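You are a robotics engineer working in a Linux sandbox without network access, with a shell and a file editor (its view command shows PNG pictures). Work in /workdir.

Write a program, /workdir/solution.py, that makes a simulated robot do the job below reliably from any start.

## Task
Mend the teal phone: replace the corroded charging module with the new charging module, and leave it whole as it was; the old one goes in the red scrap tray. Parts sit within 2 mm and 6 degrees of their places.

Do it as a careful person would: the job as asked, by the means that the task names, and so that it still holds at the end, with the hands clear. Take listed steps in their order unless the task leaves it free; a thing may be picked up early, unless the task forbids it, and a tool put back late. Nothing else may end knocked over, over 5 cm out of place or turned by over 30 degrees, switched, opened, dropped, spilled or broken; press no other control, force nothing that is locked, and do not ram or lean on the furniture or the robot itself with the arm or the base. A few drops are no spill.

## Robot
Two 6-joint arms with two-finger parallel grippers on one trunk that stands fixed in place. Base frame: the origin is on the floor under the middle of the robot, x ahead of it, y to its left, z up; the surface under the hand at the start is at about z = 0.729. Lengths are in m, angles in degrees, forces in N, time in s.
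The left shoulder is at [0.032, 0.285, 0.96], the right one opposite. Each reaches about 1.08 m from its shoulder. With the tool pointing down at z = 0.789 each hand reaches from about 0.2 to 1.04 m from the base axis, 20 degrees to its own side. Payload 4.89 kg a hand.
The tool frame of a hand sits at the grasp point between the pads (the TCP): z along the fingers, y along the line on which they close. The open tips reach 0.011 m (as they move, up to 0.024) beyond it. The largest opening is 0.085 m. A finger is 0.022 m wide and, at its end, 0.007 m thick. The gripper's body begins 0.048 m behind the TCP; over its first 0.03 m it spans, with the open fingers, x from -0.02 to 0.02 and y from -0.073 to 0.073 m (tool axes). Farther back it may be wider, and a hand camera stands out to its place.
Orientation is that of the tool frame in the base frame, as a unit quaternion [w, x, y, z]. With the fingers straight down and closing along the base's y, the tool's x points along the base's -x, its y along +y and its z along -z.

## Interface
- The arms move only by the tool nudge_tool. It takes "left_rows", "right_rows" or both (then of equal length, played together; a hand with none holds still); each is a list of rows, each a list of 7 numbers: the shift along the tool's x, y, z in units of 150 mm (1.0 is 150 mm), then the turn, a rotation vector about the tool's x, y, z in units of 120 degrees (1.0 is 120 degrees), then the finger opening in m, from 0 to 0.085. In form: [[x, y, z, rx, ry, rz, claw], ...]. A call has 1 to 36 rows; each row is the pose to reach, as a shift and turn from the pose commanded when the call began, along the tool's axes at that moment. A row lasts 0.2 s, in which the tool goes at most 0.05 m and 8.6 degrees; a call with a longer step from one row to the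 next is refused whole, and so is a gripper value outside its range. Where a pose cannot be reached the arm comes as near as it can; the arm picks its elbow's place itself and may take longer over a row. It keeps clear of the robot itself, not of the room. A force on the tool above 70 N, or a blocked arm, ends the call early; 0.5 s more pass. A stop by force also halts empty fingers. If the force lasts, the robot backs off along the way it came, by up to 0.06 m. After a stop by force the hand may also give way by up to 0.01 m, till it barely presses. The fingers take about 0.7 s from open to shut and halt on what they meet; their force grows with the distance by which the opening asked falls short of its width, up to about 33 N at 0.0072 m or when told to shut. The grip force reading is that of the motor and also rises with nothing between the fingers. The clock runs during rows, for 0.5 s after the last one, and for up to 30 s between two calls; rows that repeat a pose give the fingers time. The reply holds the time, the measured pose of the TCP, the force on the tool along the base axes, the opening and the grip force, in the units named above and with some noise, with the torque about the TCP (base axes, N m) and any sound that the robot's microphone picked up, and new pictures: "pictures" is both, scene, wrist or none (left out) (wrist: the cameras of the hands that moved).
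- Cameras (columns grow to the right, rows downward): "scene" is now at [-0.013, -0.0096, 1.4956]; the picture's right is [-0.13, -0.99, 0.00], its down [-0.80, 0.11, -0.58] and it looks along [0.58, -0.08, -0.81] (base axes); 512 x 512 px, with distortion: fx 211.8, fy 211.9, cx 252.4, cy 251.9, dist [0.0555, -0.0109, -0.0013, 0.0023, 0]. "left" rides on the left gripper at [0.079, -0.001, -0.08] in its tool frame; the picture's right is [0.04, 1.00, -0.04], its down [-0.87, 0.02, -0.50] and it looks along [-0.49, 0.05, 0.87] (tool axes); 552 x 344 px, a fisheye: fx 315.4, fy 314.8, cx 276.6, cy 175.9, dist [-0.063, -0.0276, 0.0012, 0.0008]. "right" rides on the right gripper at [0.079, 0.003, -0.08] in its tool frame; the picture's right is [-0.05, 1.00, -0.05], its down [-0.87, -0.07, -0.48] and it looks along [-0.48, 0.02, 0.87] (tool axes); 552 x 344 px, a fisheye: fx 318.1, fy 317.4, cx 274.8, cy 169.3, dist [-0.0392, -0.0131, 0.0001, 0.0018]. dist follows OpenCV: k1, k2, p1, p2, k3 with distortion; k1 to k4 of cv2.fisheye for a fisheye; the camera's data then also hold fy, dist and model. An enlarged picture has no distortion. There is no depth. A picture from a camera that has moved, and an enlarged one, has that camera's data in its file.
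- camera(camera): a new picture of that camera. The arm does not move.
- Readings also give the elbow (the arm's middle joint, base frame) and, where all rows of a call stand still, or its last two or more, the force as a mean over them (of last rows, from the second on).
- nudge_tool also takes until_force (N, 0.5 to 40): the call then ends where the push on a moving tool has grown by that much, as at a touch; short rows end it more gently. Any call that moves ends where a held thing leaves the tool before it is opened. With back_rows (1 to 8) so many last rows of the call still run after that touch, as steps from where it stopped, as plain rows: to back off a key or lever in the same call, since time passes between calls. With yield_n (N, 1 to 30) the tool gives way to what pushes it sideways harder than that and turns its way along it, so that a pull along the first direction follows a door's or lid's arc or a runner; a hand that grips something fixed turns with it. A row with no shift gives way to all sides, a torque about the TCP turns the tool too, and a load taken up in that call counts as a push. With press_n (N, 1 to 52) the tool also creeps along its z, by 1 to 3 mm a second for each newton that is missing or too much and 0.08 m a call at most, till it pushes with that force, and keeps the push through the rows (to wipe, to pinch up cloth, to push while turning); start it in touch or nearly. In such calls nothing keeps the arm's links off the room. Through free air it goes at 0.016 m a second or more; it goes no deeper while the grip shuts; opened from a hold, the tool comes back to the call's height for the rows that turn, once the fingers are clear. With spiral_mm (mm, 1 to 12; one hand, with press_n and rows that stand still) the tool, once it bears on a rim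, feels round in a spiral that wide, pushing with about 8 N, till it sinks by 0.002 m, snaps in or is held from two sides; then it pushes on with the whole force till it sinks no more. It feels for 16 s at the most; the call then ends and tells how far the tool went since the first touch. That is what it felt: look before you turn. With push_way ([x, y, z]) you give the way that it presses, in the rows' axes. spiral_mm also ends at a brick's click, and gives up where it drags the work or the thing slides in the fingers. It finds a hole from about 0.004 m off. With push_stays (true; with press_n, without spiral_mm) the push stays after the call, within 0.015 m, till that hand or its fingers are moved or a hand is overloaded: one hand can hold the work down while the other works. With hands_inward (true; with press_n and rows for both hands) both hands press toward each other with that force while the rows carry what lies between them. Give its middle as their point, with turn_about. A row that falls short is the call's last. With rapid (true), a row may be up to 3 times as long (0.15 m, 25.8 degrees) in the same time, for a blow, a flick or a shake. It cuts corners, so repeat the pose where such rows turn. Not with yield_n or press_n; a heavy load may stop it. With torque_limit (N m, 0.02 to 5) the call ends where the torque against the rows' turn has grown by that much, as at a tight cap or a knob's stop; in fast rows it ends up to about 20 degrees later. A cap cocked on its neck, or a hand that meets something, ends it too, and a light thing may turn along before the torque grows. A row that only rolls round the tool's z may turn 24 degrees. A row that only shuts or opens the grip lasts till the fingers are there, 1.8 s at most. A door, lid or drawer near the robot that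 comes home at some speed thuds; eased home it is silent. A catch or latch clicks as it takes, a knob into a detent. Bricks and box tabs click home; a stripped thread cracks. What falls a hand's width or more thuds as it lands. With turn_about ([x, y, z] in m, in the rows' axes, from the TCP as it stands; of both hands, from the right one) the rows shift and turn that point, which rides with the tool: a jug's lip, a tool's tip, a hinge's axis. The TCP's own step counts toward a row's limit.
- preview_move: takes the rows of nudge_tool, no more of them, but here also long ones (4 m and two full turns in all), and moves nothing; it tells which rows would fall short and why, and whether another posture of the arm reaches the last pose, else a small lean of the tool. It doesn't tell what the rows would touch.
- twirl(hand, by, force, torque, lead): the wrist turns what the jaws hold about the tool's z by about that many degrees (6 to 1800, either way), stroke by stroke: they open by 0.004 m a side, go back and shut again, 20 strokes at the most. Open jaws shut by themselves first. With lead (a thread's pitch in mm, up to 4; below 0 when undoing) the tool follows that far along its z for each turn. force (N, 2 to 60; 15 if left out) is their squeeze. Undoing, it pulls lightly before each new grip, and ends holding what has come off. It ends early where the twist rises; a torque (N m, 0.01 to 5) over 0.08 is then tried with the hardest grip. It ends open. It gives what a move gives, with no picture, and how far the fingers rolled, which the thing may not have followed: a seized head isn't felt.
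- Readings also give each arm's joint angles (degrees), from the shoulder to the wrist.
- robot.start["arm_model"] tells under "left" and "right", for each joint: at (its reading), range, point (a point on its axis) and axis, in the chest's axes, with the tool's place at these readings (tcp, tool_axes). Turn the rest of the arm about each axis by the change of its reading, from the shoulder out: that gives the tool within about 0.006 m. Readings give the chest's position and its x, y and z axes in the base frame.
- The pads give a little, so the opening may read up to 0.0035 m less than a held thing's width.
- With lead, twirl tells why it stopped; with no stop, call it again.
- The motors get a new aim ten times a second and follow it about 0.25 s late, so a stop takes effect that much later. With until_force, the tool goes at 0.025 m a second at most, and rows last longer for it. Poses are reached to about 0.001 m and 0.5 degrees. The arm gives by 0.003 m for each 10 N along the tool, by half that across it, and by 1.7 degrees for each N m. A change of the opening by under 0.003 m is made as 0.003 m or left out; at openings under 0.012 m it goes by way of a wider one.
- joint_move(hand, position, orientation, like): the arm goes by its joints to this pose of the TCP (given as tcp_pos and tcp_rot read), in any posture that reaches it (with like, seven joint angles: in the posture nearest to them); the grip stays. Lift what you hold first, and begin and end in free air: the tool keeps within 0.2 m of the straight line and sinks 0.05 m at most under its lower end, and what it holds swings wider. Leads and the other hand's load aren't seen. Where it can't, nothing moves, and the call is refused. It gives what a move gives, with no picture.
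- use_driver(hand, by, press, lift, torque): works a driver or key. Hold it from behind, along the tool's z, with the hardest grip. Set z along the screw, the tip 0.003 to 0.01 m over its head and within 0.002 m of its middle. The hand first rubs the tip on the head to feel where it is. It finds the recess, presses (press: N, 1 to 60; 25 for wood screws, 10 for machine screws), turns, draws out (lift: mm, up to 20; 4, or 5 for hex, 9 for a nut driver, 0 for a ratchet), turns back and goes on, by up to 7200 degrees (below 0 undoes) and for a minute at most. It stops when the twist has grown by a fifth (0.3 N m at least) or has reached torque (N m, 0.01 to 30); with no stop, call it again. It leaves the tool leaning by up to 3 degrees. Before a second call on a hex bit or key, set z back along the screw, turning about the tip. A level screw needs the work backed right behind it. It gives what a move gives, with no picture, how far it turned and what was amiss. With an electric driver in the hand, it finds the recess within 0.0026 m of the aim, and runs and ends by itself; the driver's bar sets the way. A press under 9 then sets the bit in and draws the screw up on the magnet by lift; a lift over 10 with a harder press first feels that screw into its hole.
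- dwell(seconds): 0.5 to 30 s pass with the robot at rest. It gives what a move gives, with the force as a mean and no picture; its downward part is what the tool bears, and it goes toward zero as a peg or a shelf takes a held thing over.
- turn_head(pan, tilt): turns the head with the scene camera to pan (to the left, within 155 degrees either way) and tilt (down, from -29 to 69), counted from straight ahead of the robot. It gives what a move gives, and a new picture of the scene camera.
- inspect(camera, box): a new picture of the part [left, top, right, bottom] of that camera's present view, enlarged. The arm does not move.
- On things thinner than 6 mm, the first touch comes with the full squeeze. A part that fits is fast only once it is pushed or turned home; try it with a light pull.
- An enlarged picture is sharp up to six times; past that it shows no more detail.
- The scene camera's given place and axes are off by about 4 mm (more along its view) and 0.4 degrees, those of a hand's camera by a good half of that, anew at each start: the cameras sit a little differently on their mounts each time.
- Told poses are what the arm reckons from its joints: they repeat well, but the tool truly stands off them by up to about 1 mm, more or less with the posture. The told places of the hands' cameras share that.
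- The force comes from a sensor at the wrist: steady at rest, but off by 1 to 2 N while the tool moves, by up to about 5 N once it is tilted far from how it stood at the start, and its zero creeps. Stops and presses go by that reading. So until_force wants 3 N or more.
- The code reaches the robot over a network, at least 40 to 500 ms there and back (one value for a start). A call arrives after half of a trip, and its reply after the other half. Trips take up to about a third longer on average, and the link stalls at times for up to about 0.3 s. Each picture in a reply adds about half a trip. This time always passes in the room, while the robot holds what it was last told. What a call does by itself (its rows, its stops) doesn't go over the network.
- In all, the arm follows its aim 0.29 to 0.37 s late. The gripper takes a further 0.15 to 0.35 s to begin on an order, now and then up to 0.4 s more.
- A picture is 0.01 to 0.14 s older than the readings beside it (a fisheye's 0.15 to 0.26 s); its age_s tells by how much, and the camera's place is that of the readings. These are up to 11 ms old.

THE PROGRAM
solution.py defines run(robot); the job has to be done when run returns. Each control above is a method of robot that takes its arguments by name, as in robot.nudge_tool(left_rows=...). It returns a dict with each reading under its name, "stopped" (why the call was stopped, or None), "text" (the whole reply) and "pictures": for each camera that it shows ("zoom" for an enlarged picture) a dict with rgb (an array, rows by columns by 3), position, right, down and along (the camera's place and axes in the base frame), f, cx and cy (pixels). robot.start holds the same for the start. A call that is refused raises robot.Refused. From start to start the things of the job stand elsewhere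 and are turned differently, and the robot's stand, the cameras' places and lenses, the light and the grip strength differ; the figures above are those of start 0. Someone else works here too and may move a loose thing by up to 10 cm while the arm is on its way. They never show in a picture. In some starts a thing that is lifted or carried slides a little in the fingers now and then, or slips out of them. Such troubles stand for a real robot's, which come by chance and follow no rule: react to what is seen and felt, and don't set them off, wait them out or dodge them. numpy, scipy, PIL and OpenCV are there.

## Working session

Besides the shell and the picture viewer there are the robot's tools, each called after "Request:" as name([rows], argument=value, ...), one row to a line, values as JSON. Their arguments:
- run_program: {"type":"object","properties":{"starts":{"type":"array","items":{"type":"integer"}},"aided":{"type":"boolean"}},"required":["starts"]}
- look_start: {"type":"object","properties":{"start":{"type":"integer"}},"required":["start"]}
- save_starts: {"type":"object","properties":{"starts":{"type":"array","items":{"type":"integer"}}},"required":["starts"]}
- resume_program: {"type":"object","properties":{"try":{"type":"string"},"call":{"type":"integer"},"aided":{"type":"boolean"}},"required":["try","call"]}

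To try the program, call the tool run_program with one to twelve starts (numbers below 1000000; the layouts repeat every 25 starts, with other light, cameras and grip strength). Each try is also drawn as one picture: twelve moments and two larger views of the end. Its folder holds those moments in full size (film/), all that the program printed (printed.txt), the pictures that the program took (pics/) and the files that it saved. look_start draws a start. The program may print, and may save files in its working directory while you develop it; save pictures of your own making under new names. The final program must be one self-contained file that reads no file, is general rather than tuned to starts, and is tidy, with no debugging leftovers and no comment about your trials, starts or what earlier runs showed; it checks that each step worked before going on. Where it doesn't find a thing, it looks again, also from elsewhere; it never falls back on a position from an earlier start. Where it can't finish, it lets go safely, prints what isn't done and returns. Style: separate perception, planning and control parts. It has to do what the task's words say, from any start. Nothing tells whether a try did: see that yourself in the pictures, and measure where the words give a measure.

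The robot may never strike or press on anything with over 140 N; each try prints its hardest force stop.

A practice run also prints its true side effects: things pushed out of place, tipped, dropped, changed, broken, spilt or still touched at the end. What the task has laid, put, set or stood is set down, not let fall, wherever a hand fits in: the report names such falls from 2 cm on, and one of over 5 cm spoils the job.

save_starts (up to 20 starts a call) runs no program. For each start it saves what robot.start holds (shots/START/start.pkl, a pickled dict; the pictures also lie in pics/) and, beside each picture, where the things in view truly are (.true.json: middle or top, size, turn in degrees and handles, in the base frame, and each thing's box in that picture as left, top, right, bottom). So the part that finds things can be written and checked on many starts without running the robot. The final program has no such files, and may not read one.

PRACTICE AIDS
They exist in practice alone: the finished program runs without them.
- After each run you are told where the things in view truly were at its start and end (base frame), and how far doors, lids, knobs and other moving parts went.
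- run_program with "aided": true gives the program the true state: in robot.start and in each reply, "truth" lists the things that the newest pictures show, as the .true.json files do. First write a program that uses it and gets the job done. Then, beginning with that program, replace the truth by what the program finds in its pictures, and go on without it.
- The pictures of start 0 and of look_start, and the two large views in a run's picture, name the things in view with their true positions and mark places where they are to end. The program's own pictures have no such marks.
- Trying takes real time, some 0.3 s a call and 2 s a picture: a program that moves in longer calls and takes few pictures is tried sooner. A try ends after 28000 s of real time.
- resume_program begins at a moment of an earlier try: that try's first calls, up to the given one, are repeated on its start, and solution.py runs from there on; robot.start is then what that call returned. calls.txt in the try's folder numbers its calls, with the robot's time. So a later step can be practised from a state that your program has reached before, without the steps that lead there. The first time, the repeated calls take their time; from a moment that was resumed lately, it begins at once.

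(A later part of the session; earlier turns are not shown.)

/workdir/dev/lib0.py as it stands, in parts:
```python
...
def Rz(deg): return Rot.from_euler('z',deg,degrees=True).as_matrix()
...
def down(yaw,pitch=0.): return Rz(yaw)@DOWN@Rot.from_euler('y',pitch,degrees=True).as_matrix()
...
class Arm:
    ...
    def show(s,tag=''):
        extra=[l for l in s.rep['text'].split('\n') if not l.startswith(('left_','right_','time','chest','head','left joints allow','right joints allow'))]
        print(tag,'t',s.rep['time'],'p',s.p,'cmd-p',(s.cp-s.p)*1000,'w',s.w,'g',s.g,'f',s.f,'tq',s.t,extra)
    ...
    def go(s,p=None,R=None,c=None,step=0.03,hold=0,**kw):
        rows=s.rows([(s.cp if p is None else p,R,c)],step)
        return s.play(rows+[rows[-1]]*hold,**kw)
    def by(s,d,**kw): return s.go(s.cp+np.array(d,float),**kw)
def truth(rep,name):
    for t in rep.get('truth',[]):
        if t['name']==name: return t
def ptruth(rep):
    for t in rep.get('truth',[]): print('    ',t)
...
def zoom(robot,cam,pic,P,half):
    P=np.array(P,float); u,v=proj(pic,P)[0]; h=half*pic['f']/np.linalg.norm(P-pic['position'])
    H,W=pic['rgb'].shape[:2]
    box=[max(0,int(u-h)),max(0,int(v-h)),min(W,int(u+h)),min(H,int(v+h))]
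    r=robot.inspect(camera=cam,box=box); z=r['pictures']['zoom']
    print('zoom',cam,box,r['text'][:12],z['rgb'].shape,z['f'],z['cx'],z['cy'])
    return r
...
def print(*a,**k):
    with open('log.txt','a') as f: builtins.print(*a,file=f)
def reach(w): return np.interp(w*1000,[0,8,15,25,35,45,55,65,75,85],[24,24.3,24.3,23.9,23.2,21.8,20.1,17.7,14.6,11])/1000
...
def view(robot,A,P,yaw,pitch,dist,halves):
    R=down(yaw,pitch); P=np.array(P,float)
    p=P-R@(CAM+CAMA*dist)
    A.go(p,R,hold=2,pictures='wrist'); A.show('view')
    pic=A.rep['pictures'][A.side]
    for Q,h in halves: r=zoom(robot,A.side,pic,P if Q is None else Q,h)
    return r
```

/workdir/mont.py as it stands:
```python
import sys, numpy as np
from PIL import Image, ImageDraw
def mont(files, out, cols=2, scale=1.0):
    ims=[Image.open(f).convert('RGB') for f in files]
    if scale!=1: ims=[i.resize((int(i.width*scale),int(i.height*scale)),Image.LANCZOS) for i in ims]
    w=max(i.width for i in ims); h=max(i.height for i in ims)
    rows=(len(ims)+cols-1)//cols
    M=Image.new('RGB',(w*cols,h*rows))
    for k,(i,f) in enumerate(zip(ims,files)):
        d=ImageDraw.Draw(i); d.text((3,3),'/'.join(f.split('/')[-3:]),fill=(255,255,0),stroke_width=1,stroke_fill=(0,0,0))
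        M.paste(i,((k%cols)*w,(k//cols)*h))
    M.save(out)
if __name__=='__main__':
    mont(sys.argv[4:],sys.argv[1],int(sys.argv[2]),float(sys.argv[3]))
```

```bash
cd /workdir; D=$(ls -d runs/* | tail -1); ls $D/pics/*.png; cat $D/log.txt
```

```text
runs/005_start0/pics/023_zoom.png
runs/005_start0/pics/030_left.png
runs/005_start0/pics/032_zoom.png
runs/005_start0/pics/033_zoom.png
runs/005_start0/pics/034_zoom.png
runs/005_start0/pics/035_zoom.png
runs/005_start0/pics/036_left.png
runs/005_start0/pics/037_zoom.png
runs/005_start0/pics/038_zoom.png
runs/005_start0/pics/039_left.png
runs/005_start0/pics/041_zoom.png
set t 28.1 p [0.4204 0.1995 0.7552] cmd-p [0. 0. 0.] w 0.0629 g 32.5 f [ 0.2 -0.3  0.1] tq [0.04 0.01 0.01] ["stopped in row 2 (left hand): the force on the tool changed by as much as was asked; the commanded pose now lies on the row's line, as far along as the tool got"]
view t 34.4 p [0.6376 0.0303 0.8219] cmd-p [ 0.5946 -0.461  -0.2856] w 0.0847 g 0.0 f [-1.3  0.2 -0.1] tq [-0.11 -0.14  0.03] []
zoom left [114, 26, 410, 323] 1.45 times;  (552, 552, 3) 458.1 309.5 279.2
zoom left [199, 29, 329, 158] 3.71 times;  (552, 552, 3) 1171.1 330.7 618.8
zoom left [195, 108, 329, 241] 3.96 times;  (552, 552, 3) 1248.0 338.2 281.9
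zoom left [197, 191, 326, 320] 3.73 times;  (552, 552, 3) 1177.8 341.6 -57.0
view t 38.9 p [0.5633 0.0252 0.8235] cmd-p [ 0.1968  0.1206 -0.8461] w 0.0847 g 0.1 f [ 0.3 -1.4 -0.4] tq [0.21 0.04 0.07] []
zoom left [188, 99, 336, 247] 3.52 times;  (552, 552, 3) 1110.1 332.3 286.9
zoom left [87, 102, 226, 241] 3.06 times;  (552, 552, 3) 964.5 708.2 293.3
view t 42.9 p [0.5454 0.06   0.8234] cmd-p [ 0.5177 -0.1784 -0.7461] w 0.0847 g 0.0 f [ 0.5 -0.7  0.9] tq [0.14 0.09 0.  ] []
zoom left [188, 99, 336, 246] 3.55 times;  (552, 552, 3) 1118.1 332.7 289.0
     {'name': 'phone body', 'centre': [0.61, 0.039, 0.76], 'size': [0.063, 0.138, 0.014], 'yaw': -108.0, 'tilt': 0, 'foot_top_z': [0.753, 0.767]}
     {'name': 'charging module', 'centre': [0.57, -0.068, 0.746], 'size': [0.042, 0.032, 0.004], 'yaw': -83.0, 'tilt': 0, 'foot_top_z': [0.744, 0.749]}
     {'name': 'link strip', 'centre': [0.609, 0.039, 0.762], 'size': [0.015, 0.079, 0.008], 'yaw': -108.0, 'tilt': 0, 'foot_top_z': [0.759, 0.766]}
     {'name': 'speaker box', 'centre': [0.56, 0.055, 0.763], 'size': [0.053, 0.023, 0.009], 'yaw': -108.0, 'tilt': 0, 'foot_top_z': [0.759, 0.768]}
     {'name': 'flat battery', 'centre': [0.609, 0.039, 0.764], 'size': [0.046, 0.059, 0.007], 'yaw': -108.0, 'tilt': 0, 'foot_top_z': [0.76, 0.767]}
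     {'name': 'teal back cover', 'centre': [0.421, 0.199, 0.739], 'size': [0.063, 0.138, 0.012], 'yaw': -108.0, 'tilt': 3, 'foot_top_z': [0.729, 0.749]}
     {'name': 'corroded charging module', 'centre': [0.564, 0.053, 0.761], 'size': [0.042, 0.032, 0.004], 'yaw': -108.0, 'tilt': 0, 'foot_top_z': [0.759, 0.763]}
     {'name': 'scrap', 'top': [0.636, -0.201, 0.741], 'size': [0.097, 0.079], 'yaw': 148.0}
     {'name': 'phone holder', 'centre': [0.61, 0.039, 0.747], 'size': [0.115, 0.201, 0.02], 'yaw': -108.0, 'tilt': 0, 'foot_top_z': [0.736, 0.757]}
     {'name': 'port repair parts board', 'centre': [0.63, 0.058, 0.736], 'size': [0.658, 0.281, 0.015], 'yaw': -91.0, 'tilt': 0, 'foot_top_z': [0.729, 0.744]}
     {'name': 'red scrap tray', 'centre': [0.636, -0.201, 0.747], 'size': [0.103, 0.085, 0.02], 'yaw': 148.0, 'tilt': 0, 'foot_top_z': [0.736, 0.757]}
     {'name': 'port repair leaflet', 'centre': [0.898, 0.04, 0.862], 'size': [0.42, 0.193, 0.265], 'yaw': -94.0, 'tilt': 0, 'foot_top_z': [0.729, 0.994]}
```

```bash
cd /workdir; P=runs/005_start0/pics; python3 mont.py tmp/a.png 3 1 $P/03[234578]_zoom.png; cp $P/041_zoom.png tmp/b.png
```

```text
(no output)
```

View /workdir/tmp/a.png

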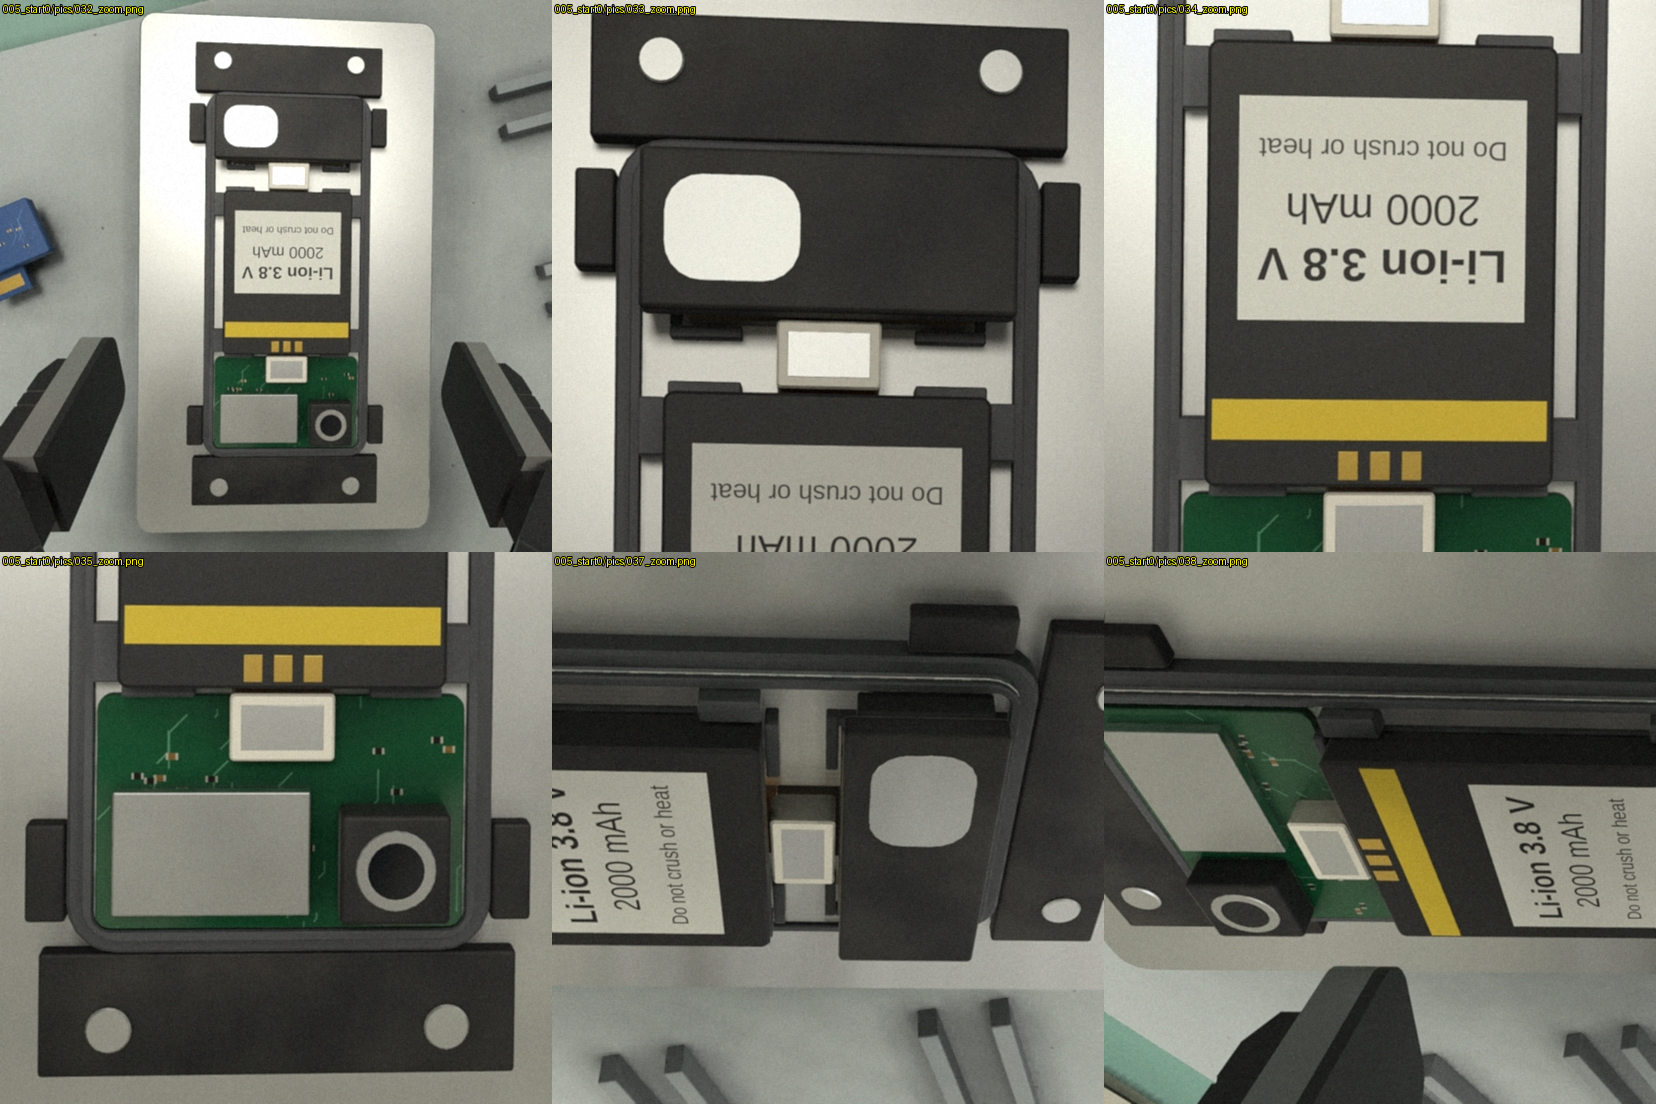

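View /workdir/tmp/b.png

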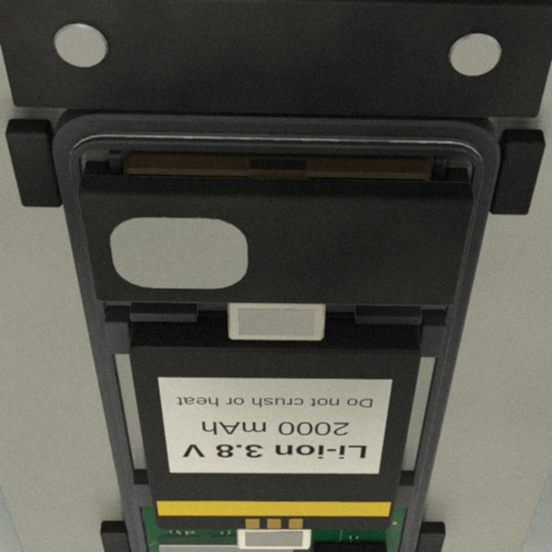

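```bash
cd /workdir; cat > dev/tools.py <<'EOF'
import json, numpy as np, cv2, glob
from PIL import Image
np.set_printoptions(precision=4,suppress=True,linewidth=200)
def load(f):
    f=f.replace('.png','').replace('.json','')
    d=json.load(open(f+'.json'))
    for k in ('position','right','down','along'): d[k]=np.array(d[k])
    d['rgb']=np.array(Image.open(f+'.png').convert('RGB')); return d
def ray(p,u,v): 
    d=p['along']+p['right']*(u-p['cx'])/p['f']+p['down']*(v-p['cy'])/p['f']; return d/np.linalg.norm(d)
def onz(p,u,v,z):
    d=ray(p,u,v); return p['position']+d*(z-p['position'][2])/d[2]
EOF
python3 - <<'EOF'
import sys; sys.path.insert(0,'dev')
from tools import *
p=load('runs/003_start0/pics/012_zoom')
print({k:v for k,v in p.items() if k!='rgb'})
for u,v in [(107,149),(535,180),(113,192),(522,219),(134,324),(484,340),(138,354),(476,367),(150,424),(153,447)]:
    print(onz(p,u,v,0.7443))
EOF
cat > dev/e4.py <<'EOF'
def run(robot):
    L=Arm(robot,'left'); Rr=Arm(robot,'right')
    c=np.array([0.61,0.039,0.76]); yaw=-18
    ex=Rz(yaw)[:,0]
    for name,s,wd,park in (('flat battery',-0.0007,0.046,[0.585,0.27]),('speaker box',-0.0525,0.053,[0.67,0.27])):
        q=c+ex*s
        L.go([q[0],q[1],0.83],down(yaw),wd+0.007,hold=2)
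        L.go([q[0],q[1],0.79],step=0.02)
        L.go([q[0],q[1],0.775],step=0.001,until_force=4); L.show('touch'); print('tip z',L.p[2]-reach(L.w))
        z=max(L.p[2]-reach(L.w),0.7605)+0.001+reach(wd)
        L.go([q[0],q[1],z],hold=1)
        L.go(c=wd-0.004,hold=2,pictures='wrist'); L.show('grip'); pic=L.rep['pictures']['left']
        zoom(robot,'left',pic,q,0.04)
        for i in range(8):
            L.by([0,0,0.0015],hold=1); L.show('pull')
        L.by([0,0,0.03],hold=1,pictures='wrist'); pic=L.rep['pictures']['left']; r=zoom(robot,'left',pic,L.p-[0,0,0.02],0.04); print(truth(r,name))
        L.go(park+[0.82],down(0)); L.go(park+[0.772],step=0.02)
        L.go(park+[0.75],step=0.001,until_force=4); L.show('set')
        L.go(c=wd+0.01,hold=2); L.by([0,0,0.05],pictures='wrist'); print(truth(L.rep,name))
        L.go(c=0.085)
        view(robot,L,c,yaw,29.3,0.17,[(None,0.08),(c-ex*0.045,0.036),(c,0.036)])
    view(robot,L,c-ex*0.04,yaw+90,-20,0.17,[(None,0.04),(c+ex*0.02,0.04)])
    view(robot,L,c-ex*0.04,yaw,-20,0.17,[(None,0.04)])
    ptruth(L.rep)
EOF
cat dev/lib0.py dev/e4.py > solution.py; tail -2 runs/005_start0/calls.txt
```

```text
{'position': array([0.5411, 0.2188, 0.9294]), 'right': array([-0.0447,  0.9984,  0.0346]), 'down': array([0.8676, 0.0217, 0.4967]), 'along': array([ 0.4951,  0.0522, -0.8672]), 'f': 424.0, 'cx': 309.5, 'cy': 345.0, 'age_s': 0.203}
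[0.5603 0.1465 0.7443]
[0.5648 0.3209 0.7443]
[0.5764 0.1459 0.7443]
[0.581  0.3201 0.7443]
[0.6372 0.1448 0.7443]
[0.6416 0.3186 0.7443]
[0.6541 0.1441 0.7443]
[0.6579 0.3184 0.7443]
[0.6994 0.1438 0.7443]
[0.7164 0.1431 0.7443]
32 42.9 s nudge_tool
33 43.0 s inspect
```

```bash
cd /workdir; sed -i 's/\[0.585,0.27\]/[0.43,0.07]/; s/\[0.67,0.27\]/[0.43,-0.04]/; s/park+\[0.772\]/park+[0.757]/; s/park+\[0.75\]/park+[0.74]/' dev/e4.py; cat dev/lib0.py dev/e4.py > solution.py
```

```text
(no output)
```

Request:
resume_program(try="005_start0", call=33, aided=true)

```text
start 0: the program ran to its end; ended at 117 s after 57 calls; force stops 0; side effects: none; picture: runs/006_start0/film.png
truly, at the start (base frame, m): phone body middle [0.61, 0.039, 0.76], turned -108.0 degrees; charging module middle [0.57, -0.068, 0.746], turned -83.0 degrees; teal back cover middle [0.61, 0.039, 0.764], turned -108.0 degrees; scrap top [0.636, -0.201, 0.741], turned 148.0 degrees; red scrap tray middle [0.636, -0.201, 0.747], turned 148.0 degrees; phone holder middle [0.61, 0.039, 0.747], turned -108.0 degrees; port repair parts board middle [0.63, 0.058, 0.736], turned -91.0 degrees; port repair leaflet middle [0.898, 0.04, 0.862], turned -94.0 degrees
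truly, at the end (base frame, m): phone body middle [0.61, 0.039, 0.76], turned -108.0 degrees; charging module middle [0.57, -0.068, 0.746], turned -83.0 degrees; link strip middle [0.609, 0.039, 0.762], turned -108.0 degrees; speaker box middle [0.43, -0.041, 0.733], turned -90.0 degrees; flat battery middle [0.43, 0.07, 0.733], turned -90.0 degrees; teal back cover middle [0.421, 0.199, 0.739], turned -108.0 degrees; corroded charging module middle [0.564, 0.053, 0.761], turned -108.0 degrees; scrap top [0.636, -0.201, 0.741], turned 148.0 degrees; phone holder middle [0.61, 0.039, 0.747], turned -108.0 degrees; port repair parts board middle [0.63, 0.058, 0.736], turned -91.0 degrees; red scrap tray middle [0.636, -0.201, 0.747], turned 148.0 degrees; port repair leaflet middle [0.898, 0.04, 0.862], turned -94.0 degrees
```

```bash
cd /workdir; D=$(ls -d runs/* | tail -1); ls $D/pics/ | grep png | tr '\n' ' '; cut -c1-170 $D/log.txt | grep -v '^zoom'
```

```text
043_zoom.png 049_left.png 050_zoom.png 061_left.png 062_zoom.png 068_left.png 071_left.png 072_zoom.png 073_zoom.png 074_zoom.png 081_left.png 082_zoom.png 093_left.png 094_zoom.png 100_left.png 103_left.png 104_zoom.png 105_zoom.png 106_zoom.png 107_left.png 109_zoom.png 110_zoom.png 111_left.png 112_zoom.png touch t 49.2 p [0.6095 0.0391 0.7803] cmd-p [0. 0. 0.] w 0.0528 g 0.1 f [-0.3 -0.2  1. ] tq [0.06 0.   0.02] ["stopped in row 14 (left hand): the force on the tool change
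tip z 0.759826
grip t 52.0 p [0.6095 0.039  0.783 ] cmd-p [-0.1657  0.2163  0.13  ] w 0.046 g 18.6 f [ 0.1 -0.5  0.2] tq [0.06 0.03 0.  ] []
pull t 53.3 p [0.6095 0.039  0.783 ] cmd-p [-0.1657  0.2163  1.63  ] w 0.046 g 19.0 f [ 0.2 -0.8 -2.6] tq [ 0.06 -0.02  0.  ] []
pull t 54.4 p [0.6095 0.039  0.7831] cmd-p [-0.1657  0.2163  3.03  ] w 0.046 g 18.6 f [ 0.5 -1.  -8.5] tq [ 0.06 -0.03  0.  ] []
pull t 55.5 p [0.6097 0.039  0.7876] cmd-p [-0.3657  0.2163  0.03  ] w 0.046 g 18.9 f [ 0.2 -0.1 -0.8] tq [ 0.02  0.03 -0.01] ['heard: pop']
pull t 56.6 p [0.6099 0.0394 0.7887] cmd-p [-0.5657 -0.1837  0.43  ] w 0.046 g 17.8 f [ 0.1 -0.7 -0.7] tq [ 0.1   0.01 -0.01] []
pull t 57.7 p [0.6096 0.0393 0.7901] cmd-p [-0.2657 -0.0837  0.53  ] w 0.046 g 18.8 f [ 0.1 -0.9 -1.1] tq [0.12 0.01 0.  ] []
pull t 58.8 p [0.6097 0.0391 0.792 ] cmd-p [-0.3657  0.1163  0.13  ] w 0.046 g 18.4 f [ 0.  -0.4 -0.7] tq [ 0.05 -0.01  0.  ] []
pull t 59.9 p [0.6099 0.0392 0.7929] cmd-p [-0.5657  0.0163  0.73  ] w 0.046 g 19.1 f [-0.3 -0.5 -0.9] tq [ 0.06 -0.05 -0.01] []
pull t 61.0 p [0.6094 0.0392 0.7949] cmd-p [-0.0657  0.0163  0.23  ] w 0.046 g 18.3 f [-0.3 -0.4 -1.1] tq [ 0.06 -0.06 -0.02] []
{'name': 'flat battery', 'centre': [0.609, 0.039, 0.805], 'size': [0.046, 0.059, 0.007], 'yaw': -108.0, 'tilt': 0, 'foot_top_z': [0.802, 0.809]}
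set t 68.1 p [0.4299 0.0701 0.7519] cmd-p [0. 0. 0.] w 0.046 g 19.3 f [-0.7 -1.1  0.8] tq [ 0.15 -0.11  0.01] ["stopped in row 7 (left hand): the force on the tool change
{'name': 'flat battery', 'centre': [0.43, 0.07, 0.733], 'size': [0.046, 0.059, 0.007], 'yaw': -90.0, 'tilt': 0, 'foot_top_z': [0.729, 0.736]}
view t 75.2 p [0.638  0.0306 0.8221] cmd-p [ 0.1946 -0.761  -0.4856] w 0.0851 g 0.0 f [-1.2  0.6 -0.1] tq [-0.16 -0.14  0.06] []
touch t 82.6 p [0.56   0.0553 0.7761] cmd-p [ 0.0695 -0.0766 -1.1   ] w 0.0604 g 0.5 f [ 0.2 -0.1  2.9] tq [0.01 0.08 0.  ] []
tip z 0.757296
grip t 85.4 p [0.5598 0.055  0.7822] cmd-p [ 0.2695  0.2234 -0.26  ] w 0.0532 g 18.3 f [-0.1 -0.5  0.1] tq [ 0.05  0.01 -0.01] []
pull t 86.7 p [0.5597 0.055  0.7822] cmd-p [0.3695 0.2234 1.24  ] w 0.0532 g 18.8 f [ 0.1 -0.8 -2.9] tq [ 0.09  0.02 -0.08] []
pull t 87.8 p [0.5597 0.055  0.7822] cmd-p [0.3695 0.2234 2.74  ] w 0.0532 g 18.5 f [ 0.1 -1.  -9.2] tq [ 0.06 -0.07 -0.08] []
pull t 88.9 p [0.56   0.0548 0.7863] cmd-p [0.0695 0.4234 0.14  ] w 0.0532 g 18.6 f [-0.5 -0.4 -0.5] tq [ 0.05 -0.07  0.  ] ['heard: pop']
pull t 90.0 p [0.5597 0.055  0.7885] cmd-p [ 0.3695  0.2234 -0.56  ] w 0.0532 g 19.2 f [ 0.1 -0.2 -0.5] tq [ 0.01  0.02 -0.01] []
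pull t 91.1 p [0.5598 0.0549 0.7894] cmd-p [0.2695 0.3234 0.04  ] w 0.0532 g 19.1 f [ 0.5 -0.6 -0.3] tq [ 0.07  0.06 -0.01] []
pull t 92.2 p [0.56   0.055  0.7909] cmd-p [0.0695 0.2234 0.04  ] w 0.0532 g 18.6 f [-0.6 -0.1 -0.8] tq [ 0.01 -0.09  0.  ] []
pull t 93.3 p [0.5599 0.0549 0.792 ] cmd-p [0.1695 0.3234 0.44  ] w 0.0532 g 18.9 f [-0.5 -0.6 -0.6] tq [ 0.08 -0.07 -0.01] []
pull t 94.4 p [0.5601 0.055  0.7939] cmd-p [-0.0305  0.2234  0.04  ] w 0.0532 g 18.6 f [ 0.1 -0.6 -1.3] tq [0.06 0.01 0.  ] []
{'name': 'speaker box', 'centre': [0.56, 0.056, 0.805], 'size': [0.053, 0.023, 0.009], 'yaw': -107.0, 'tilt': 0, 'foot_top_z': [0.8, 0.809]}
set t 101.6 p [ 0.4308 -0.0406  0.7526] cmd-p [0. 0. 0.] w 0.0532 g 18.5 f [-0.2 -0.5  0.1] tq [ 0.06 -0.05  0.02] ["stopped in row 9 (left hand): the force on the tool c
{'name': 'speaker box', 'centre': [0.43, -0.041, 0.733], 'size': [0.053, 0.023, 0.009], 'yaw': -90.0, 'tilt': 0, 'foot_top_z': [0.729, 0.738]}
view t 108.8 p [0.6374 0.0307 0.821 ] cmd-p [ 0.7946 -0.861   0.6144] w 0.0851 g 0.2 f [-1.2 -0.2 -0.2] tq [-0.07 -0.13  0.01] []
view t 113.3 p [0.5628 0.0256 0.8223] cmd-p [ 0.6968 -0.2794  0.3539] w 0.0851 g 0.1 f [ 0.3 -1.9 -0.5] tq [0.26 0.03 0.07] []
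view t 117.2 p [0.5454 0.0609 0.8221] cmd-p [ 0.5177 -1.0784  0.5539] w 0.0851 g 0.0 f [ 0.5 -0.7 -0.1] tq [0.14 0.05 0.02] []
     {'name': 'phone body', 'centre': [0.61, 0.039, 0.76], 'size': [0.063, 0.138, 0.014], 'yaw': -108.0, 'tilt': 0, 'foot_top_z': [0.753, 0.767]}
     {'name': 'charging module', 'centre': [0.57, -0.068, 0.746], 'size': [0.042, 0.032, 0.004], 'yaw': -83.0, 'tilt': 0, 'foot_top_z': [0.744, 0.749]}
     {'name': 'link strip', 'centre': [0.609, 0.039, 0.762], 'size': [0.015, 0.079, 0.008], 'yaw': -108.0, 'tilt': 0, 'foot_top_z': [0.759, 0.766]}
     {'name': 'speaker box', 'centre': [0.43, -0.041, 0.733], 'size': [0.053, 0.023, 0.009], 'yaw': -90.0, 'tilt': 0, 'foot_top_z': [0.729, 0.738]}
     {'name': 'flat battery', 'centre': [0.43, 0.07, 0.733], 'size': [0.046, 0.059, 0.007], 'yaw': -90.0, 'tilt': 0, 'foot_top_z': [0.729, 0.736]}
     {'name': 'teal back cover', 'centre': [0.421, 0.199, 0.739], 'size': [0.063, 0.138, 0.012], 'yaw': -108.0, 'tilt': 3, 'foot_top_z': [0.729, 0.749]}
     {'name': 'corroded charging module', 'centre': [0.564, 0.053, 0.761], 'size': [0.042, 0.032, 0.004], 'yaw': -108.0, 'tilt': 0, 'foot_top_z': [0.759, 0.763]}
     {'name': 'scrap', 'top': [0.636, -0.201, 0.741], 'size': [0.097, 0.079], 'yaw': 148.0}
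     {'name': 'phone holder', 'centre': [0.61, 0.039, 0.747], 'size': [0.115, 0.201, 0.02], 'yaw': -108.0, 'tilt': 0, 'foot_top_z': [0.736, 0.757]}
     {'name': 'port repair parts board', 'centre': [0.63, 0.058, 0.736], 'size': [0.658, 0.281, 0.015], 'yaw': -91.0, 'tilt': 0, 'foot_top_z': [0.729, 0.744]}
     {'name': 'red scrap tray', 'centre': [0.636, -0.201, 0.747], 'size': [0.103, 0.085, 0.02], 'yaw': 148.0, 'tilt': 0, 'foot_top_z': [0.736, 0.757]}
     {'name': 'port repair leaflet', 'centre': [0.898, 0.04, 0.862], 'size': [0.42, 0.193, 0.265], 'yaw': -94.0, 'tilt': 0, 'foot_top_z': [0.729, 0.994]}
```

```bash
cd /workdir; P=runs/006_start0/pics; python3 mont.py tmp/a.png 3 1 $P/{050,062,073,082,094,105,106,109,112}_zoom.png
```

```text
(no output)
```

View /workdir/tmp/a.png

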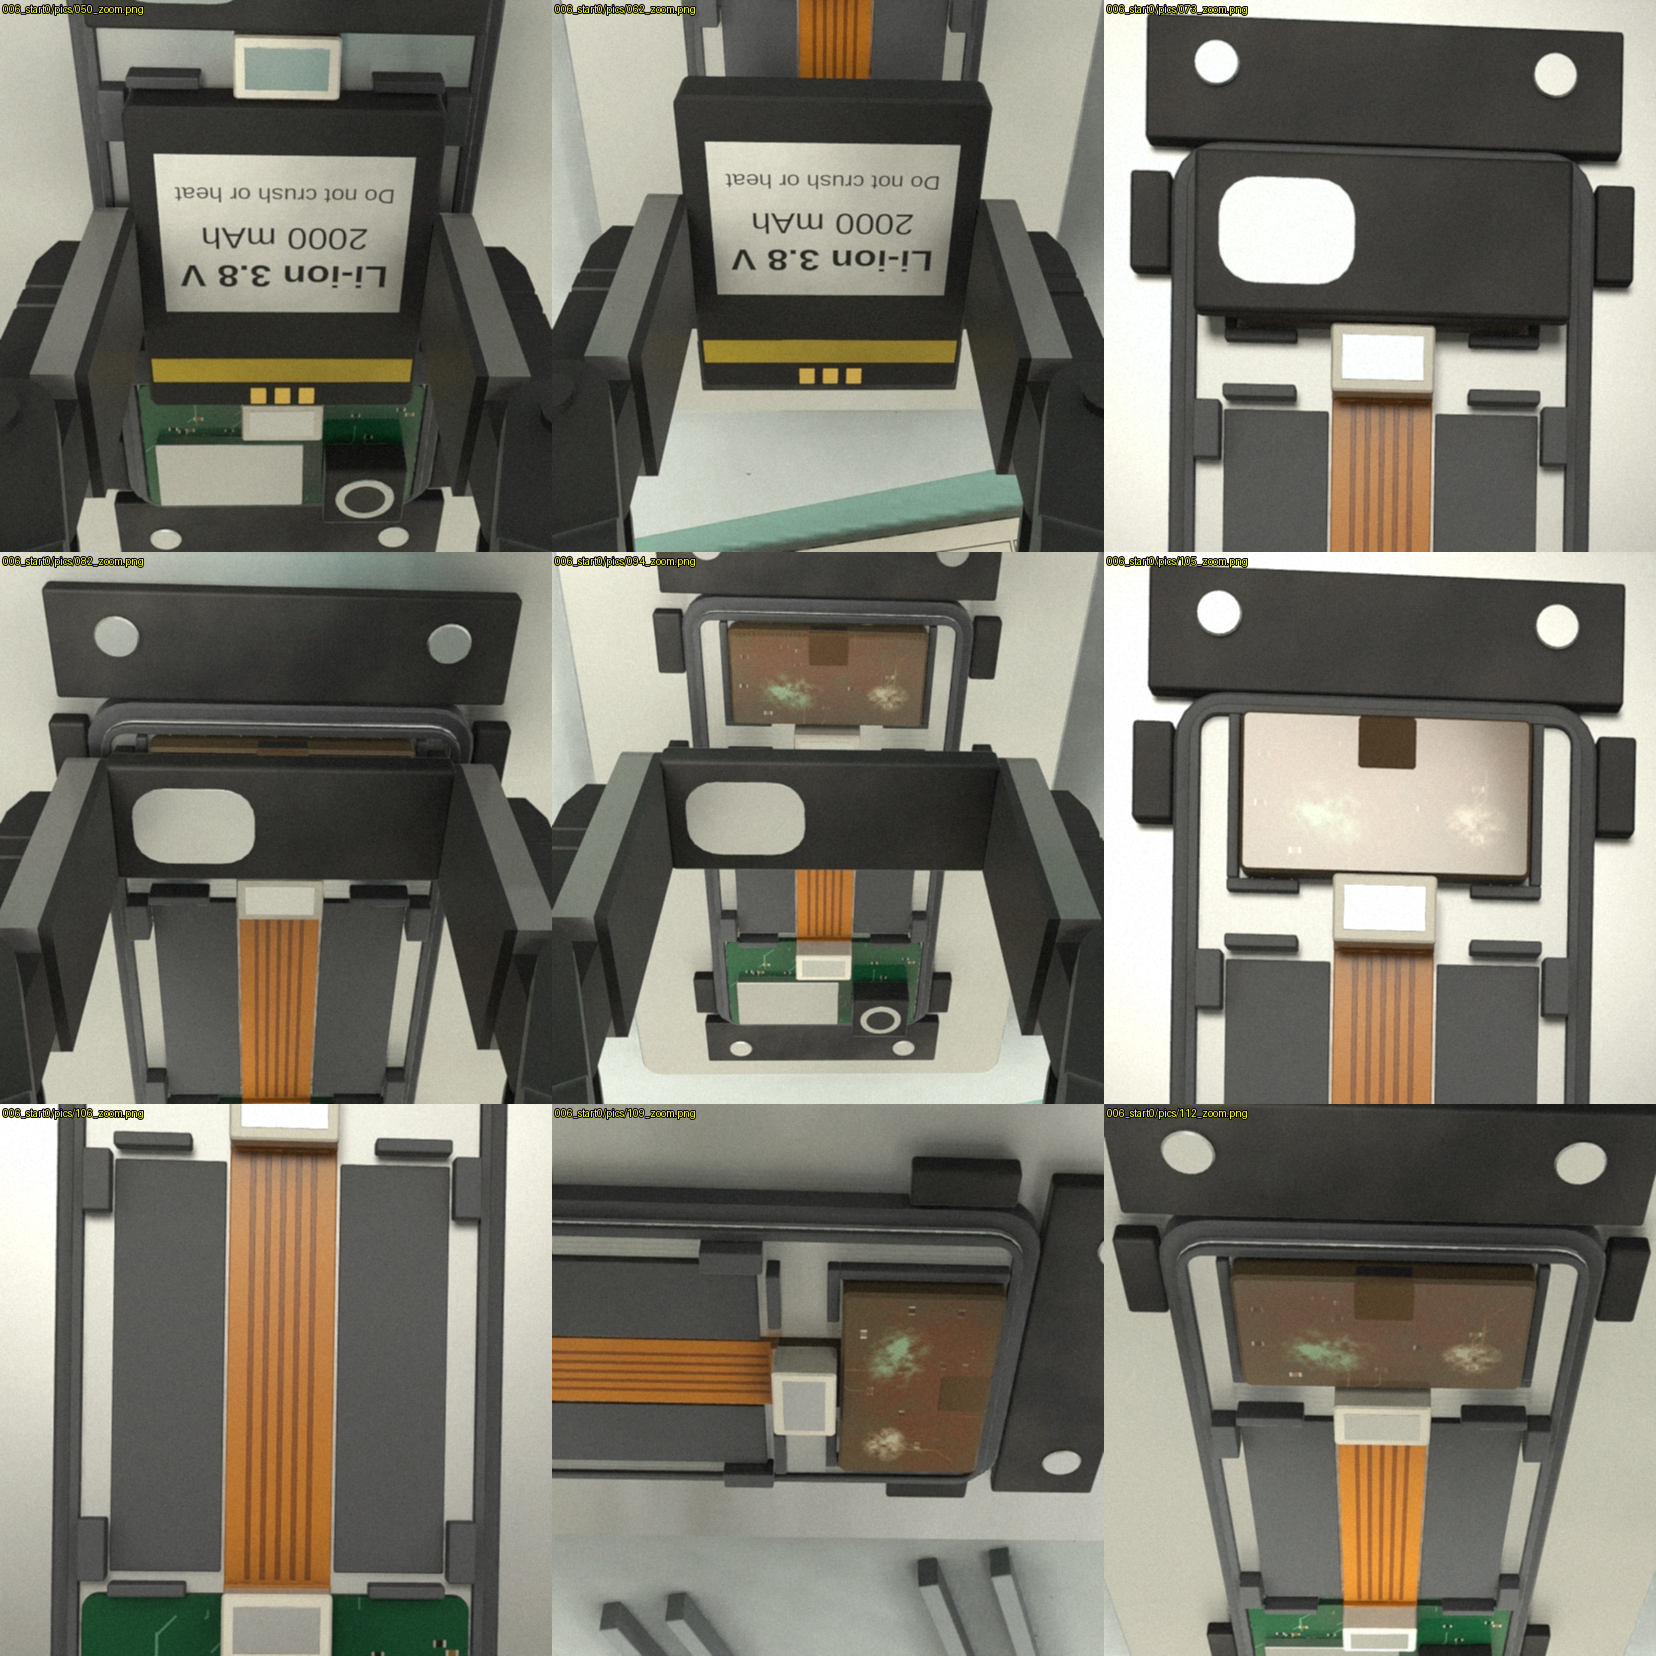

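```bash
cd /workdir; cat > dev/e5.py <<'EOF'
def run(robot):
    L=Arm(robot,'left'); Rr=Arm(robot,'right')
    c=np.array([0.61,0.039,0.76]); yaw=-18
    ex=Rz(yaw)[:,0]
    for name,s,wd,park in (('link strip',0.029,0.015,[0.44,-0.13]),('corroded charging module',-0.0525,0.042,[0.43,-0.21])):
        q=c+ex*s
        L.go([q[0],q[1],0.83],down(yaw),wd+0.007,hold=2)
        L.go([q[0],q[1],0.795],step=0.02)
        L.go([q[0],q[1],0.775],step=0.001,until_force=4); L.show('touch'); print('tip z',L.p[2]-reach(L.w))
        z=max(L.p[2]-reach(L.w),0.7595)+0.0005+reach(wd)
        L.go([q[0],q[1],z],hold=1)
        L.go(c=wd-0.007,hold=2,pictures='wrist'); L.show('grip'); pic=L.rep['pictures']['left']
        zoom(robot,'left',pic,q,0.04)
        for i in range(8):
            L.by([0,0,0.0015],hold=1); L.show('pull')
        L.by([0,0,0.03],hold=1,pictures='both'); pic=L.rep['pictures']['left']; r=zoom(robot,'left',pic,L.p-[0,0,0.02]-(ex*0.025 if s>0 else 0),0.05); print(truth(r,name))
        zoom(robot,'scene',L.rep['pictures']['scene'],L.p-[0,0,0.02],0.07)
        L.go(park+[0.82],down(0)); L.go(park+[0.762],step=0.02)
        L.go(park+[0.74],step=0.001,until_force=4); L.show('set')
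        L.go(c=wd+0.01,hold=2); L.by([0,0,0.05],pictures='wrist'); print(truth(L.rep,name))
        L.go(c=0.085)
        view(robot,L,c,yaw,10,0.17,[(None,0.08),(c-ex*0.045,0.036),(c+ex*0.045,0.036)])
    view(robot,L,c-ex*0.04,yaw+90,-20,0.17,[(None,0.04),(c+ex*0.03,0.04)])
    view(robot,L,[0.41,-0.13,0.733],90,-30,0.2,[(None,0.05)])
    view(robot,L,[0.43,-0.04,0.733],0,-35,0.2,[(None,0.04)])
    ptruth(L.rep)
EOF
cat dev/lib0.py dev/e5.py > solution.py; tail -1 runs/006_start0/calls.txt
```

```text
90 117.3 s inspect
```

Request:
resume_program(try="006_start0", call=90, aided=true)

```text
start 0: the program ran to its end; ended at 197 s after 61 calls; force stops 1, the hardest at 70 N; side effects: none; picture: runs/007_start0/film.png
truly, at the start (base frame, m): phone body middle [0.61, 0.039, 0.76], turned -108.0 degrees; charging module middle [0.57, -0.068, 0.746], turned -83.0 degrees; teal back cover middle [0.61, 0.039, 0.764], turned -108.0 degrees; scrap top [0.636, -0.201, 0.741], turned 148.0 degrees; red scrap tray middle [0.636, -0.201, 0.747], turned 148.0 degrees; phone holder middle [0.61, 0.039, 0.747], turned -108.0 degrees; port repair parts board middle [0.63, 0.058, 0.736], turned -91.0 degrees; port repair leaflet middle [0.898, 0.04, 0.862], turned -94.0 degrees
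truly, at the end (base frame, m): phone body middle [0.61, 0.039, 0.76], turned -108.0 degrees; charging module middle [0.57, -0.068, 0.746], turned -83.0 degrees; link strip middle [0.41, -0.13, 0.733], turned -90.0 degrees; speaker box middle [0.43, -0.041, 0.733], turned -90.0 degrees; flat battery middle [0.43, 0.07, 0.733], turned -90.0 degrees; teal back cover middle [0.421, 0.199, 0.739], turned -108.0 degrees; corroded charging module middle [0.564, 0.053, 0.762], turned -108.0 degrees; scrap top [0.636, -0.201, 0.741], turned 148.0 degrees; phone holder middle [0.61, 0.039, 0.747], turned -108.0 degrees; port repair parts board middle [0.63, 0.058, 0.736], turned -91.0 degrees; red scrap tray middle [0.636, -0.201, 0.747], turned 148.0 degrees
```

```bash
cd /workdir; D=$(ls -d runs/* | tail -1); ls $D/pics/ | grep png | tr '\n' ' '; cut -c1-170 $D/log.txt | grep -v '^zoom\|^view'
```

```text
114_zoom.png 120_left.png 122_zoom.png 132_left.png 132_scene.png 133_zoom.png 134_zoom.png 140_left.png 142_left.png 143_zoom.png 144_zoom.png 145_zoom.png 151_left.png 152_zoom.png 162_left.png 162_scene.png 163_zoom.png 164_zoom.png 170_left.png 172_left.png 173_zoom.png 174_zoom.png 175_zoom.png 176_left.png 178_zoom.png 179_zoom.png 180_left.png 181_zoom.png 182_left.png 183_zoom.png touch t 123.6 p [0.6372 0.0293 0.7865] cmd-p [0. 0. 0.] w 0.0217 g 0.0 f [ 0.1 -0.3  1.1] tq [0.03 0.01 0.01] ["stopped in row 13 (left hand): the force on the tool chang
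tip z 0.7624679999999999
grip t 126.4 p [0.6372 0.0302 0.7869] cmd-p [ 0.3806 -0.1615  0.368 ] w 0.0148 g 26.0 f [-0.1 -0.8 -0.3] tq [ 0.14 -0.03  0.05] []
pull t 127.6 p [0.6372 0.0302 0.7869] cmd-p [ 0.3806 -0.1615  1.868 ] w 0.0148 g 26.1 f [-0.2 -0.5 -2.8] tq [ 0.04 -0.08  0.05] []
pull t 128.7 p [0.6372 0.0302 0.7871] cmd-p [ 0.3806 -0.1615  3.168 ] w 0.0148 g 26.0 f [ 0.2 -1.2 -8.7] tq [ 0.08 -0.07  0.04] []
pull t 129.8 p [0.6379 0.0302 0.7918] cmd-p [-0.3194 -0.1615 -0.032 ] w 0.0148 g 26.3 f [ 0.3 -0.2 -0.5] tq [0.03 0.04 0.  ] ['heard: pop']
pull t 130.9 p [0.6378 0.0304 0.7927] cmd-p [-0.2194 -0.3615  0.568 ] w 0.0148 g 25.2 f [ 0.  -0.4 -0.4] tq [ 0.05 -0.01  0.01] []
pull t 132.0 p [0.6373 0.0303 0.7948] cmd-p [ 0.2806 -0.2615 -0.032 ] w 0.0148 g 26.4 f [-0.1 -0.4 -0.4] tq [ 0.05 -0.01 -0.01] []
pull t 133.1 p [0.6376 0.0304 0.7958] cmd-p [-0.0194 -0.3615  0.468 ] w 0.0148 g 25.8 f [-0.2 -0.4 -0.6] tq [ 0.05 -0.03 -0.01] []
pull t 134.2 p [0.6375 0.0302 0.7976] cmd-p [ 0.0806 -0.1615  0.168 ] w 0.0148 g 26.1 f [ 0.  -0.7 -0.7] tq [ 0.1   0.01 -0.01] []
pull t 135.3 p [0.6377 0.0301 0.7988] cmd-p [-0.1194 -0.0615  0.468 ] w 0.0148 g 26.1 f [-0.2 -0.8 -1.5] tq [ 0.11 -0.03 -0.01] []
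{'name': 'link strip', 'centre': [0.609, 0.039, 0.805], 'size': [0.015, 0.079, 0.008], 'yaw': -108.0, 'tilt': 1, 'foot_top_z': [0.801, 0.81]}
set t 143.1 p [ 0.4394 -0.1295  0.7573] cmd-p [0. 0. 0.] w 0.0148 g 26.3 f [ 0.  -0.8  0.7] tq [ 0.09 -0.01  0.02] ["stopped in row 9 (left hand): the force on the tool c
{'name': 'link strip', 'centre': [0.41, -0.13, 0.733], 'size': [0.015, 0.079, 0.008], 'yaw': -90.0, 'tilt': 0, 'foot_top_z': [0.729, 0.736]}
touch t 157.6 p [0.5609 0.0552 0.781 ] cmd-p [0. 0. 0.] w 0.0492 g 1.0 f [ 0.3 -0.7  1.2] tq [0.17 0.03 0.  ] ["stopped in row 18 (left hand): the force on the tool chang
tip z 0.759914
grip t 160.3 p [0.5612 0.0576 0.7867] cmd-p [0. 0. 0.] w 0.0344 g 6.9 f [1.1 3.9 3.6] tq [ 0.1   0.11 -0.02] ['heard: pop', 'stops so far: 1, the hardest at 70 N', 'stopp
pull t 161.5 p [0.5611 0.0587 0.7883] cmd-p [0. 0. 0.] w 0.0329 g 1.7 f [ 0.7  1.5 -1. ] tq [ 0.18  0.02 -0.01] ['stops so far: 1, the hardest at 70 N', 'stopped in row 2
pull t 162.6 p [0.561  0.0588 0.7894] cmd-p [ 0.1 -0.1  0.4] w 0.0355 g 0.0 f [ 0.5 -0.3 -0.8] tq [0.05 0.06 0.  ] ['stops so far: 1, the hardest at 70 N']
pull t 163.7 p [0.5609 0.0589 0.7915] cmd-p [ 0.2 -0.2 -0.2] w 0.0355 g 0.0 f [ 0.1  0.  -0.5] tq [-0.01  0.01  0.  ] ['stops so far: 1, the hardest at 70 N']
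pull t 164.8 p [0.5607 0.0588 0.7923] cmd-p [ 0.4 -0.1  0.5] w 0.0355 g 0.1 f [ 0.   0.3 -0.6] tq [-0.05 -0.01 -0.01] ['stops so far: 1, the hardest at 70 N']
pull t 165.9 p [0.5609 0.0588 0.7944] cmd-p [ 0.2 -0.1 -0.1] w 0.0355 g 0.1 f [ 0.  -0.6 -0.6] tq [ 0.08 -0.01 -0.02] ['stops so far: 1, the hardest at 70 N']
pull t 167.0 p [0.5609 0.0588 0.7956] cmd-p [ 0.2 -0.1  0.2] w 0.0355 g 0.0 f [-0.2 -0.1 -0.7] tq [ 0.01 -0.04 -0.01] ['stops so far: 1, the hardest at 70 N']
pull t 168.1 p [0.561  0.0587 0.7976] cmd-p [ 0.1  0.  -0.3] w 0.0355 g 0.1 f [ 0.3 -0.5 -1. ] tq [ 0.06  0.03 -0.02] ['stops so far: 1, the hardest at 70 N']
pull t 169.2 p [0.5609 0.059  0.7986] cmd-p [ 0.2 -0.3  0.2] w 0.0355 g 0.1 f [ 0.  -0.8 -0.7] tq [ 0.1   0.   -0.02] ['stops so far: 1, the hardest at 70 N']
{'name': 'corroded charging module', 'centre': [0.564, 0.053, 0.762], 'size': [0.042, 0.032, 0.004], 'yaw': -108.0, 'tilt': 0, 'foot_top_z': [0.76, 0.764]}
set t 178.6 p [ 0.4288 -0.2101  0.752 ] cmd-p [0. 0. 0.] w 0.0355 g 0.0 f [-0.1 -0.2  0.4] tq [ 0.08 -0.05 -0.01] ['stops so far: 1, the hardest at 70 N', "stopped in row
{'name': 'corroded charging module', 'centre': [0.564, 0.053, 0.762], 'size': [0.042, 0.032, 0.004], 'yaw': -108.0, 'tilt': 0, 'foot_top_z': [0.76, 0.764]}
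     {'name': 'phone body', 'centre': [0.61, 0.039, 0.76], 'size': [0.063, 0.138, 0.014], 'yaw': -108.0, 'tilt': 0, 'foot_top_z': [0.753, 0.767]}
     {'name': 'charging module', 'centre': [0.57, -0.068, 0.746], 'size': [0.042, 0.032, 0.004], 'yaw': -83.0, 'tilt': 0, 'foot_top_z': [0.744, 0.749]}
     {'name': 'link strip', 'centre': [0.41, -0.13, 0.733], 'size': [0.015, 0.079, 0.008], 'yaw': -90.0, 'tilt': 0, 'foot_top_z': [0.729, 0.736]}
     {'name': 'speaker box', 'centre': [0.43, -0.041, 0.733], 'size': [0.053, 0.023, 0.009], 'yaw': -90.0, 'tilt': 0, 'foot_top_z': [0.729, 0.738]}
     {'name': 'flat battery', 'centre': [0.43, 0.07, 0.733], 'size': [0.046, 0.059, 0.007], 'yaw': -90.0, 'tilt': 0, 'foot_top_z': [0.729, 0.736]}
     {'name': 'teal back cover', 'centre': [0.421, 0.199, 0.739], 'size': [0.063, 0.138, 0.012], 'yaw': -108.0, 'tilt': 3, 'foot_top_z': [0.729, 0.749]}
     {'name': 'corroded charging module', 'centre': [0.564, 0.053, 0.762], 'size': [0.042, 0.032, 0.004], 'yaw': -108.0, 'tilt': 0, 'foot_top_z': [0.76, 0.764]}
     {'name': 'scrap', 'top': [0.636, -0.201, 0.741], 'size': [0.097, 0.079], 'yaw': 148.0}
     {'name': 'phone holder', 'centre': [0.61, 0.039, 0.747], 'size': [0.115, 0.201, 0.02], 'yaw': -108.0, 'tilt': 0, 'foot_top_z': [0.736, 0.757]}
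     {'name': 'port repair parts board', 'centre': [0.63, 0.058, 0.736], 'size': [0.658, 0.281, 0.015], 'yaw': -91.0, 'tilt': 0, 'foot_top_z': [0.729, 0.744]}
     {'name': 'red scrap tray', 'centre': [0.636, -0.201, 0.747], 'size': [0.103, 0.085, 0.02], 'yaw': 148.0, 'tilt': 0, 'foot_top_z': [0.736, 0.757]}
```

```bash
cd /workdir; grep "^grip t 160\|^pull t 161" runs/007_start0/log.txt; P=runs/007_start0/pics; python3 mont.py tmp/a.png 3 1 $P/{133,144,145,152,178,179,181,183,134}_zoom.png
```

```text
grip t 160.3 p [0.5612 0.0576 0.7867] cmd-p [0. 0. 0.] w 0.0344 g 6.9 f [1.1 3.9 3.6] tq [ 0.1   0.11 -0.02] ['heard: pop', 'stops so far: 1, the hardest at 70 N', 'stopped in row 1 (left hand): the force on the tool passed its limit at 70 N (the readings are from after the stop); the commanded pose is now the measured one']
pull t 161.5 p [0.5611 0.0587 0.7883] cmd-p [0. 0. 0.] w 0.0329 g 1.7 f [ 0.7  1.5 -1. ] tq [ 0.18  0.02 -0.01] ['stops so far: 1, the hardest at 70 N', 'stopped in row 2 (left hand): the held thing left the tool; the commanded pose is now the measured one']
```

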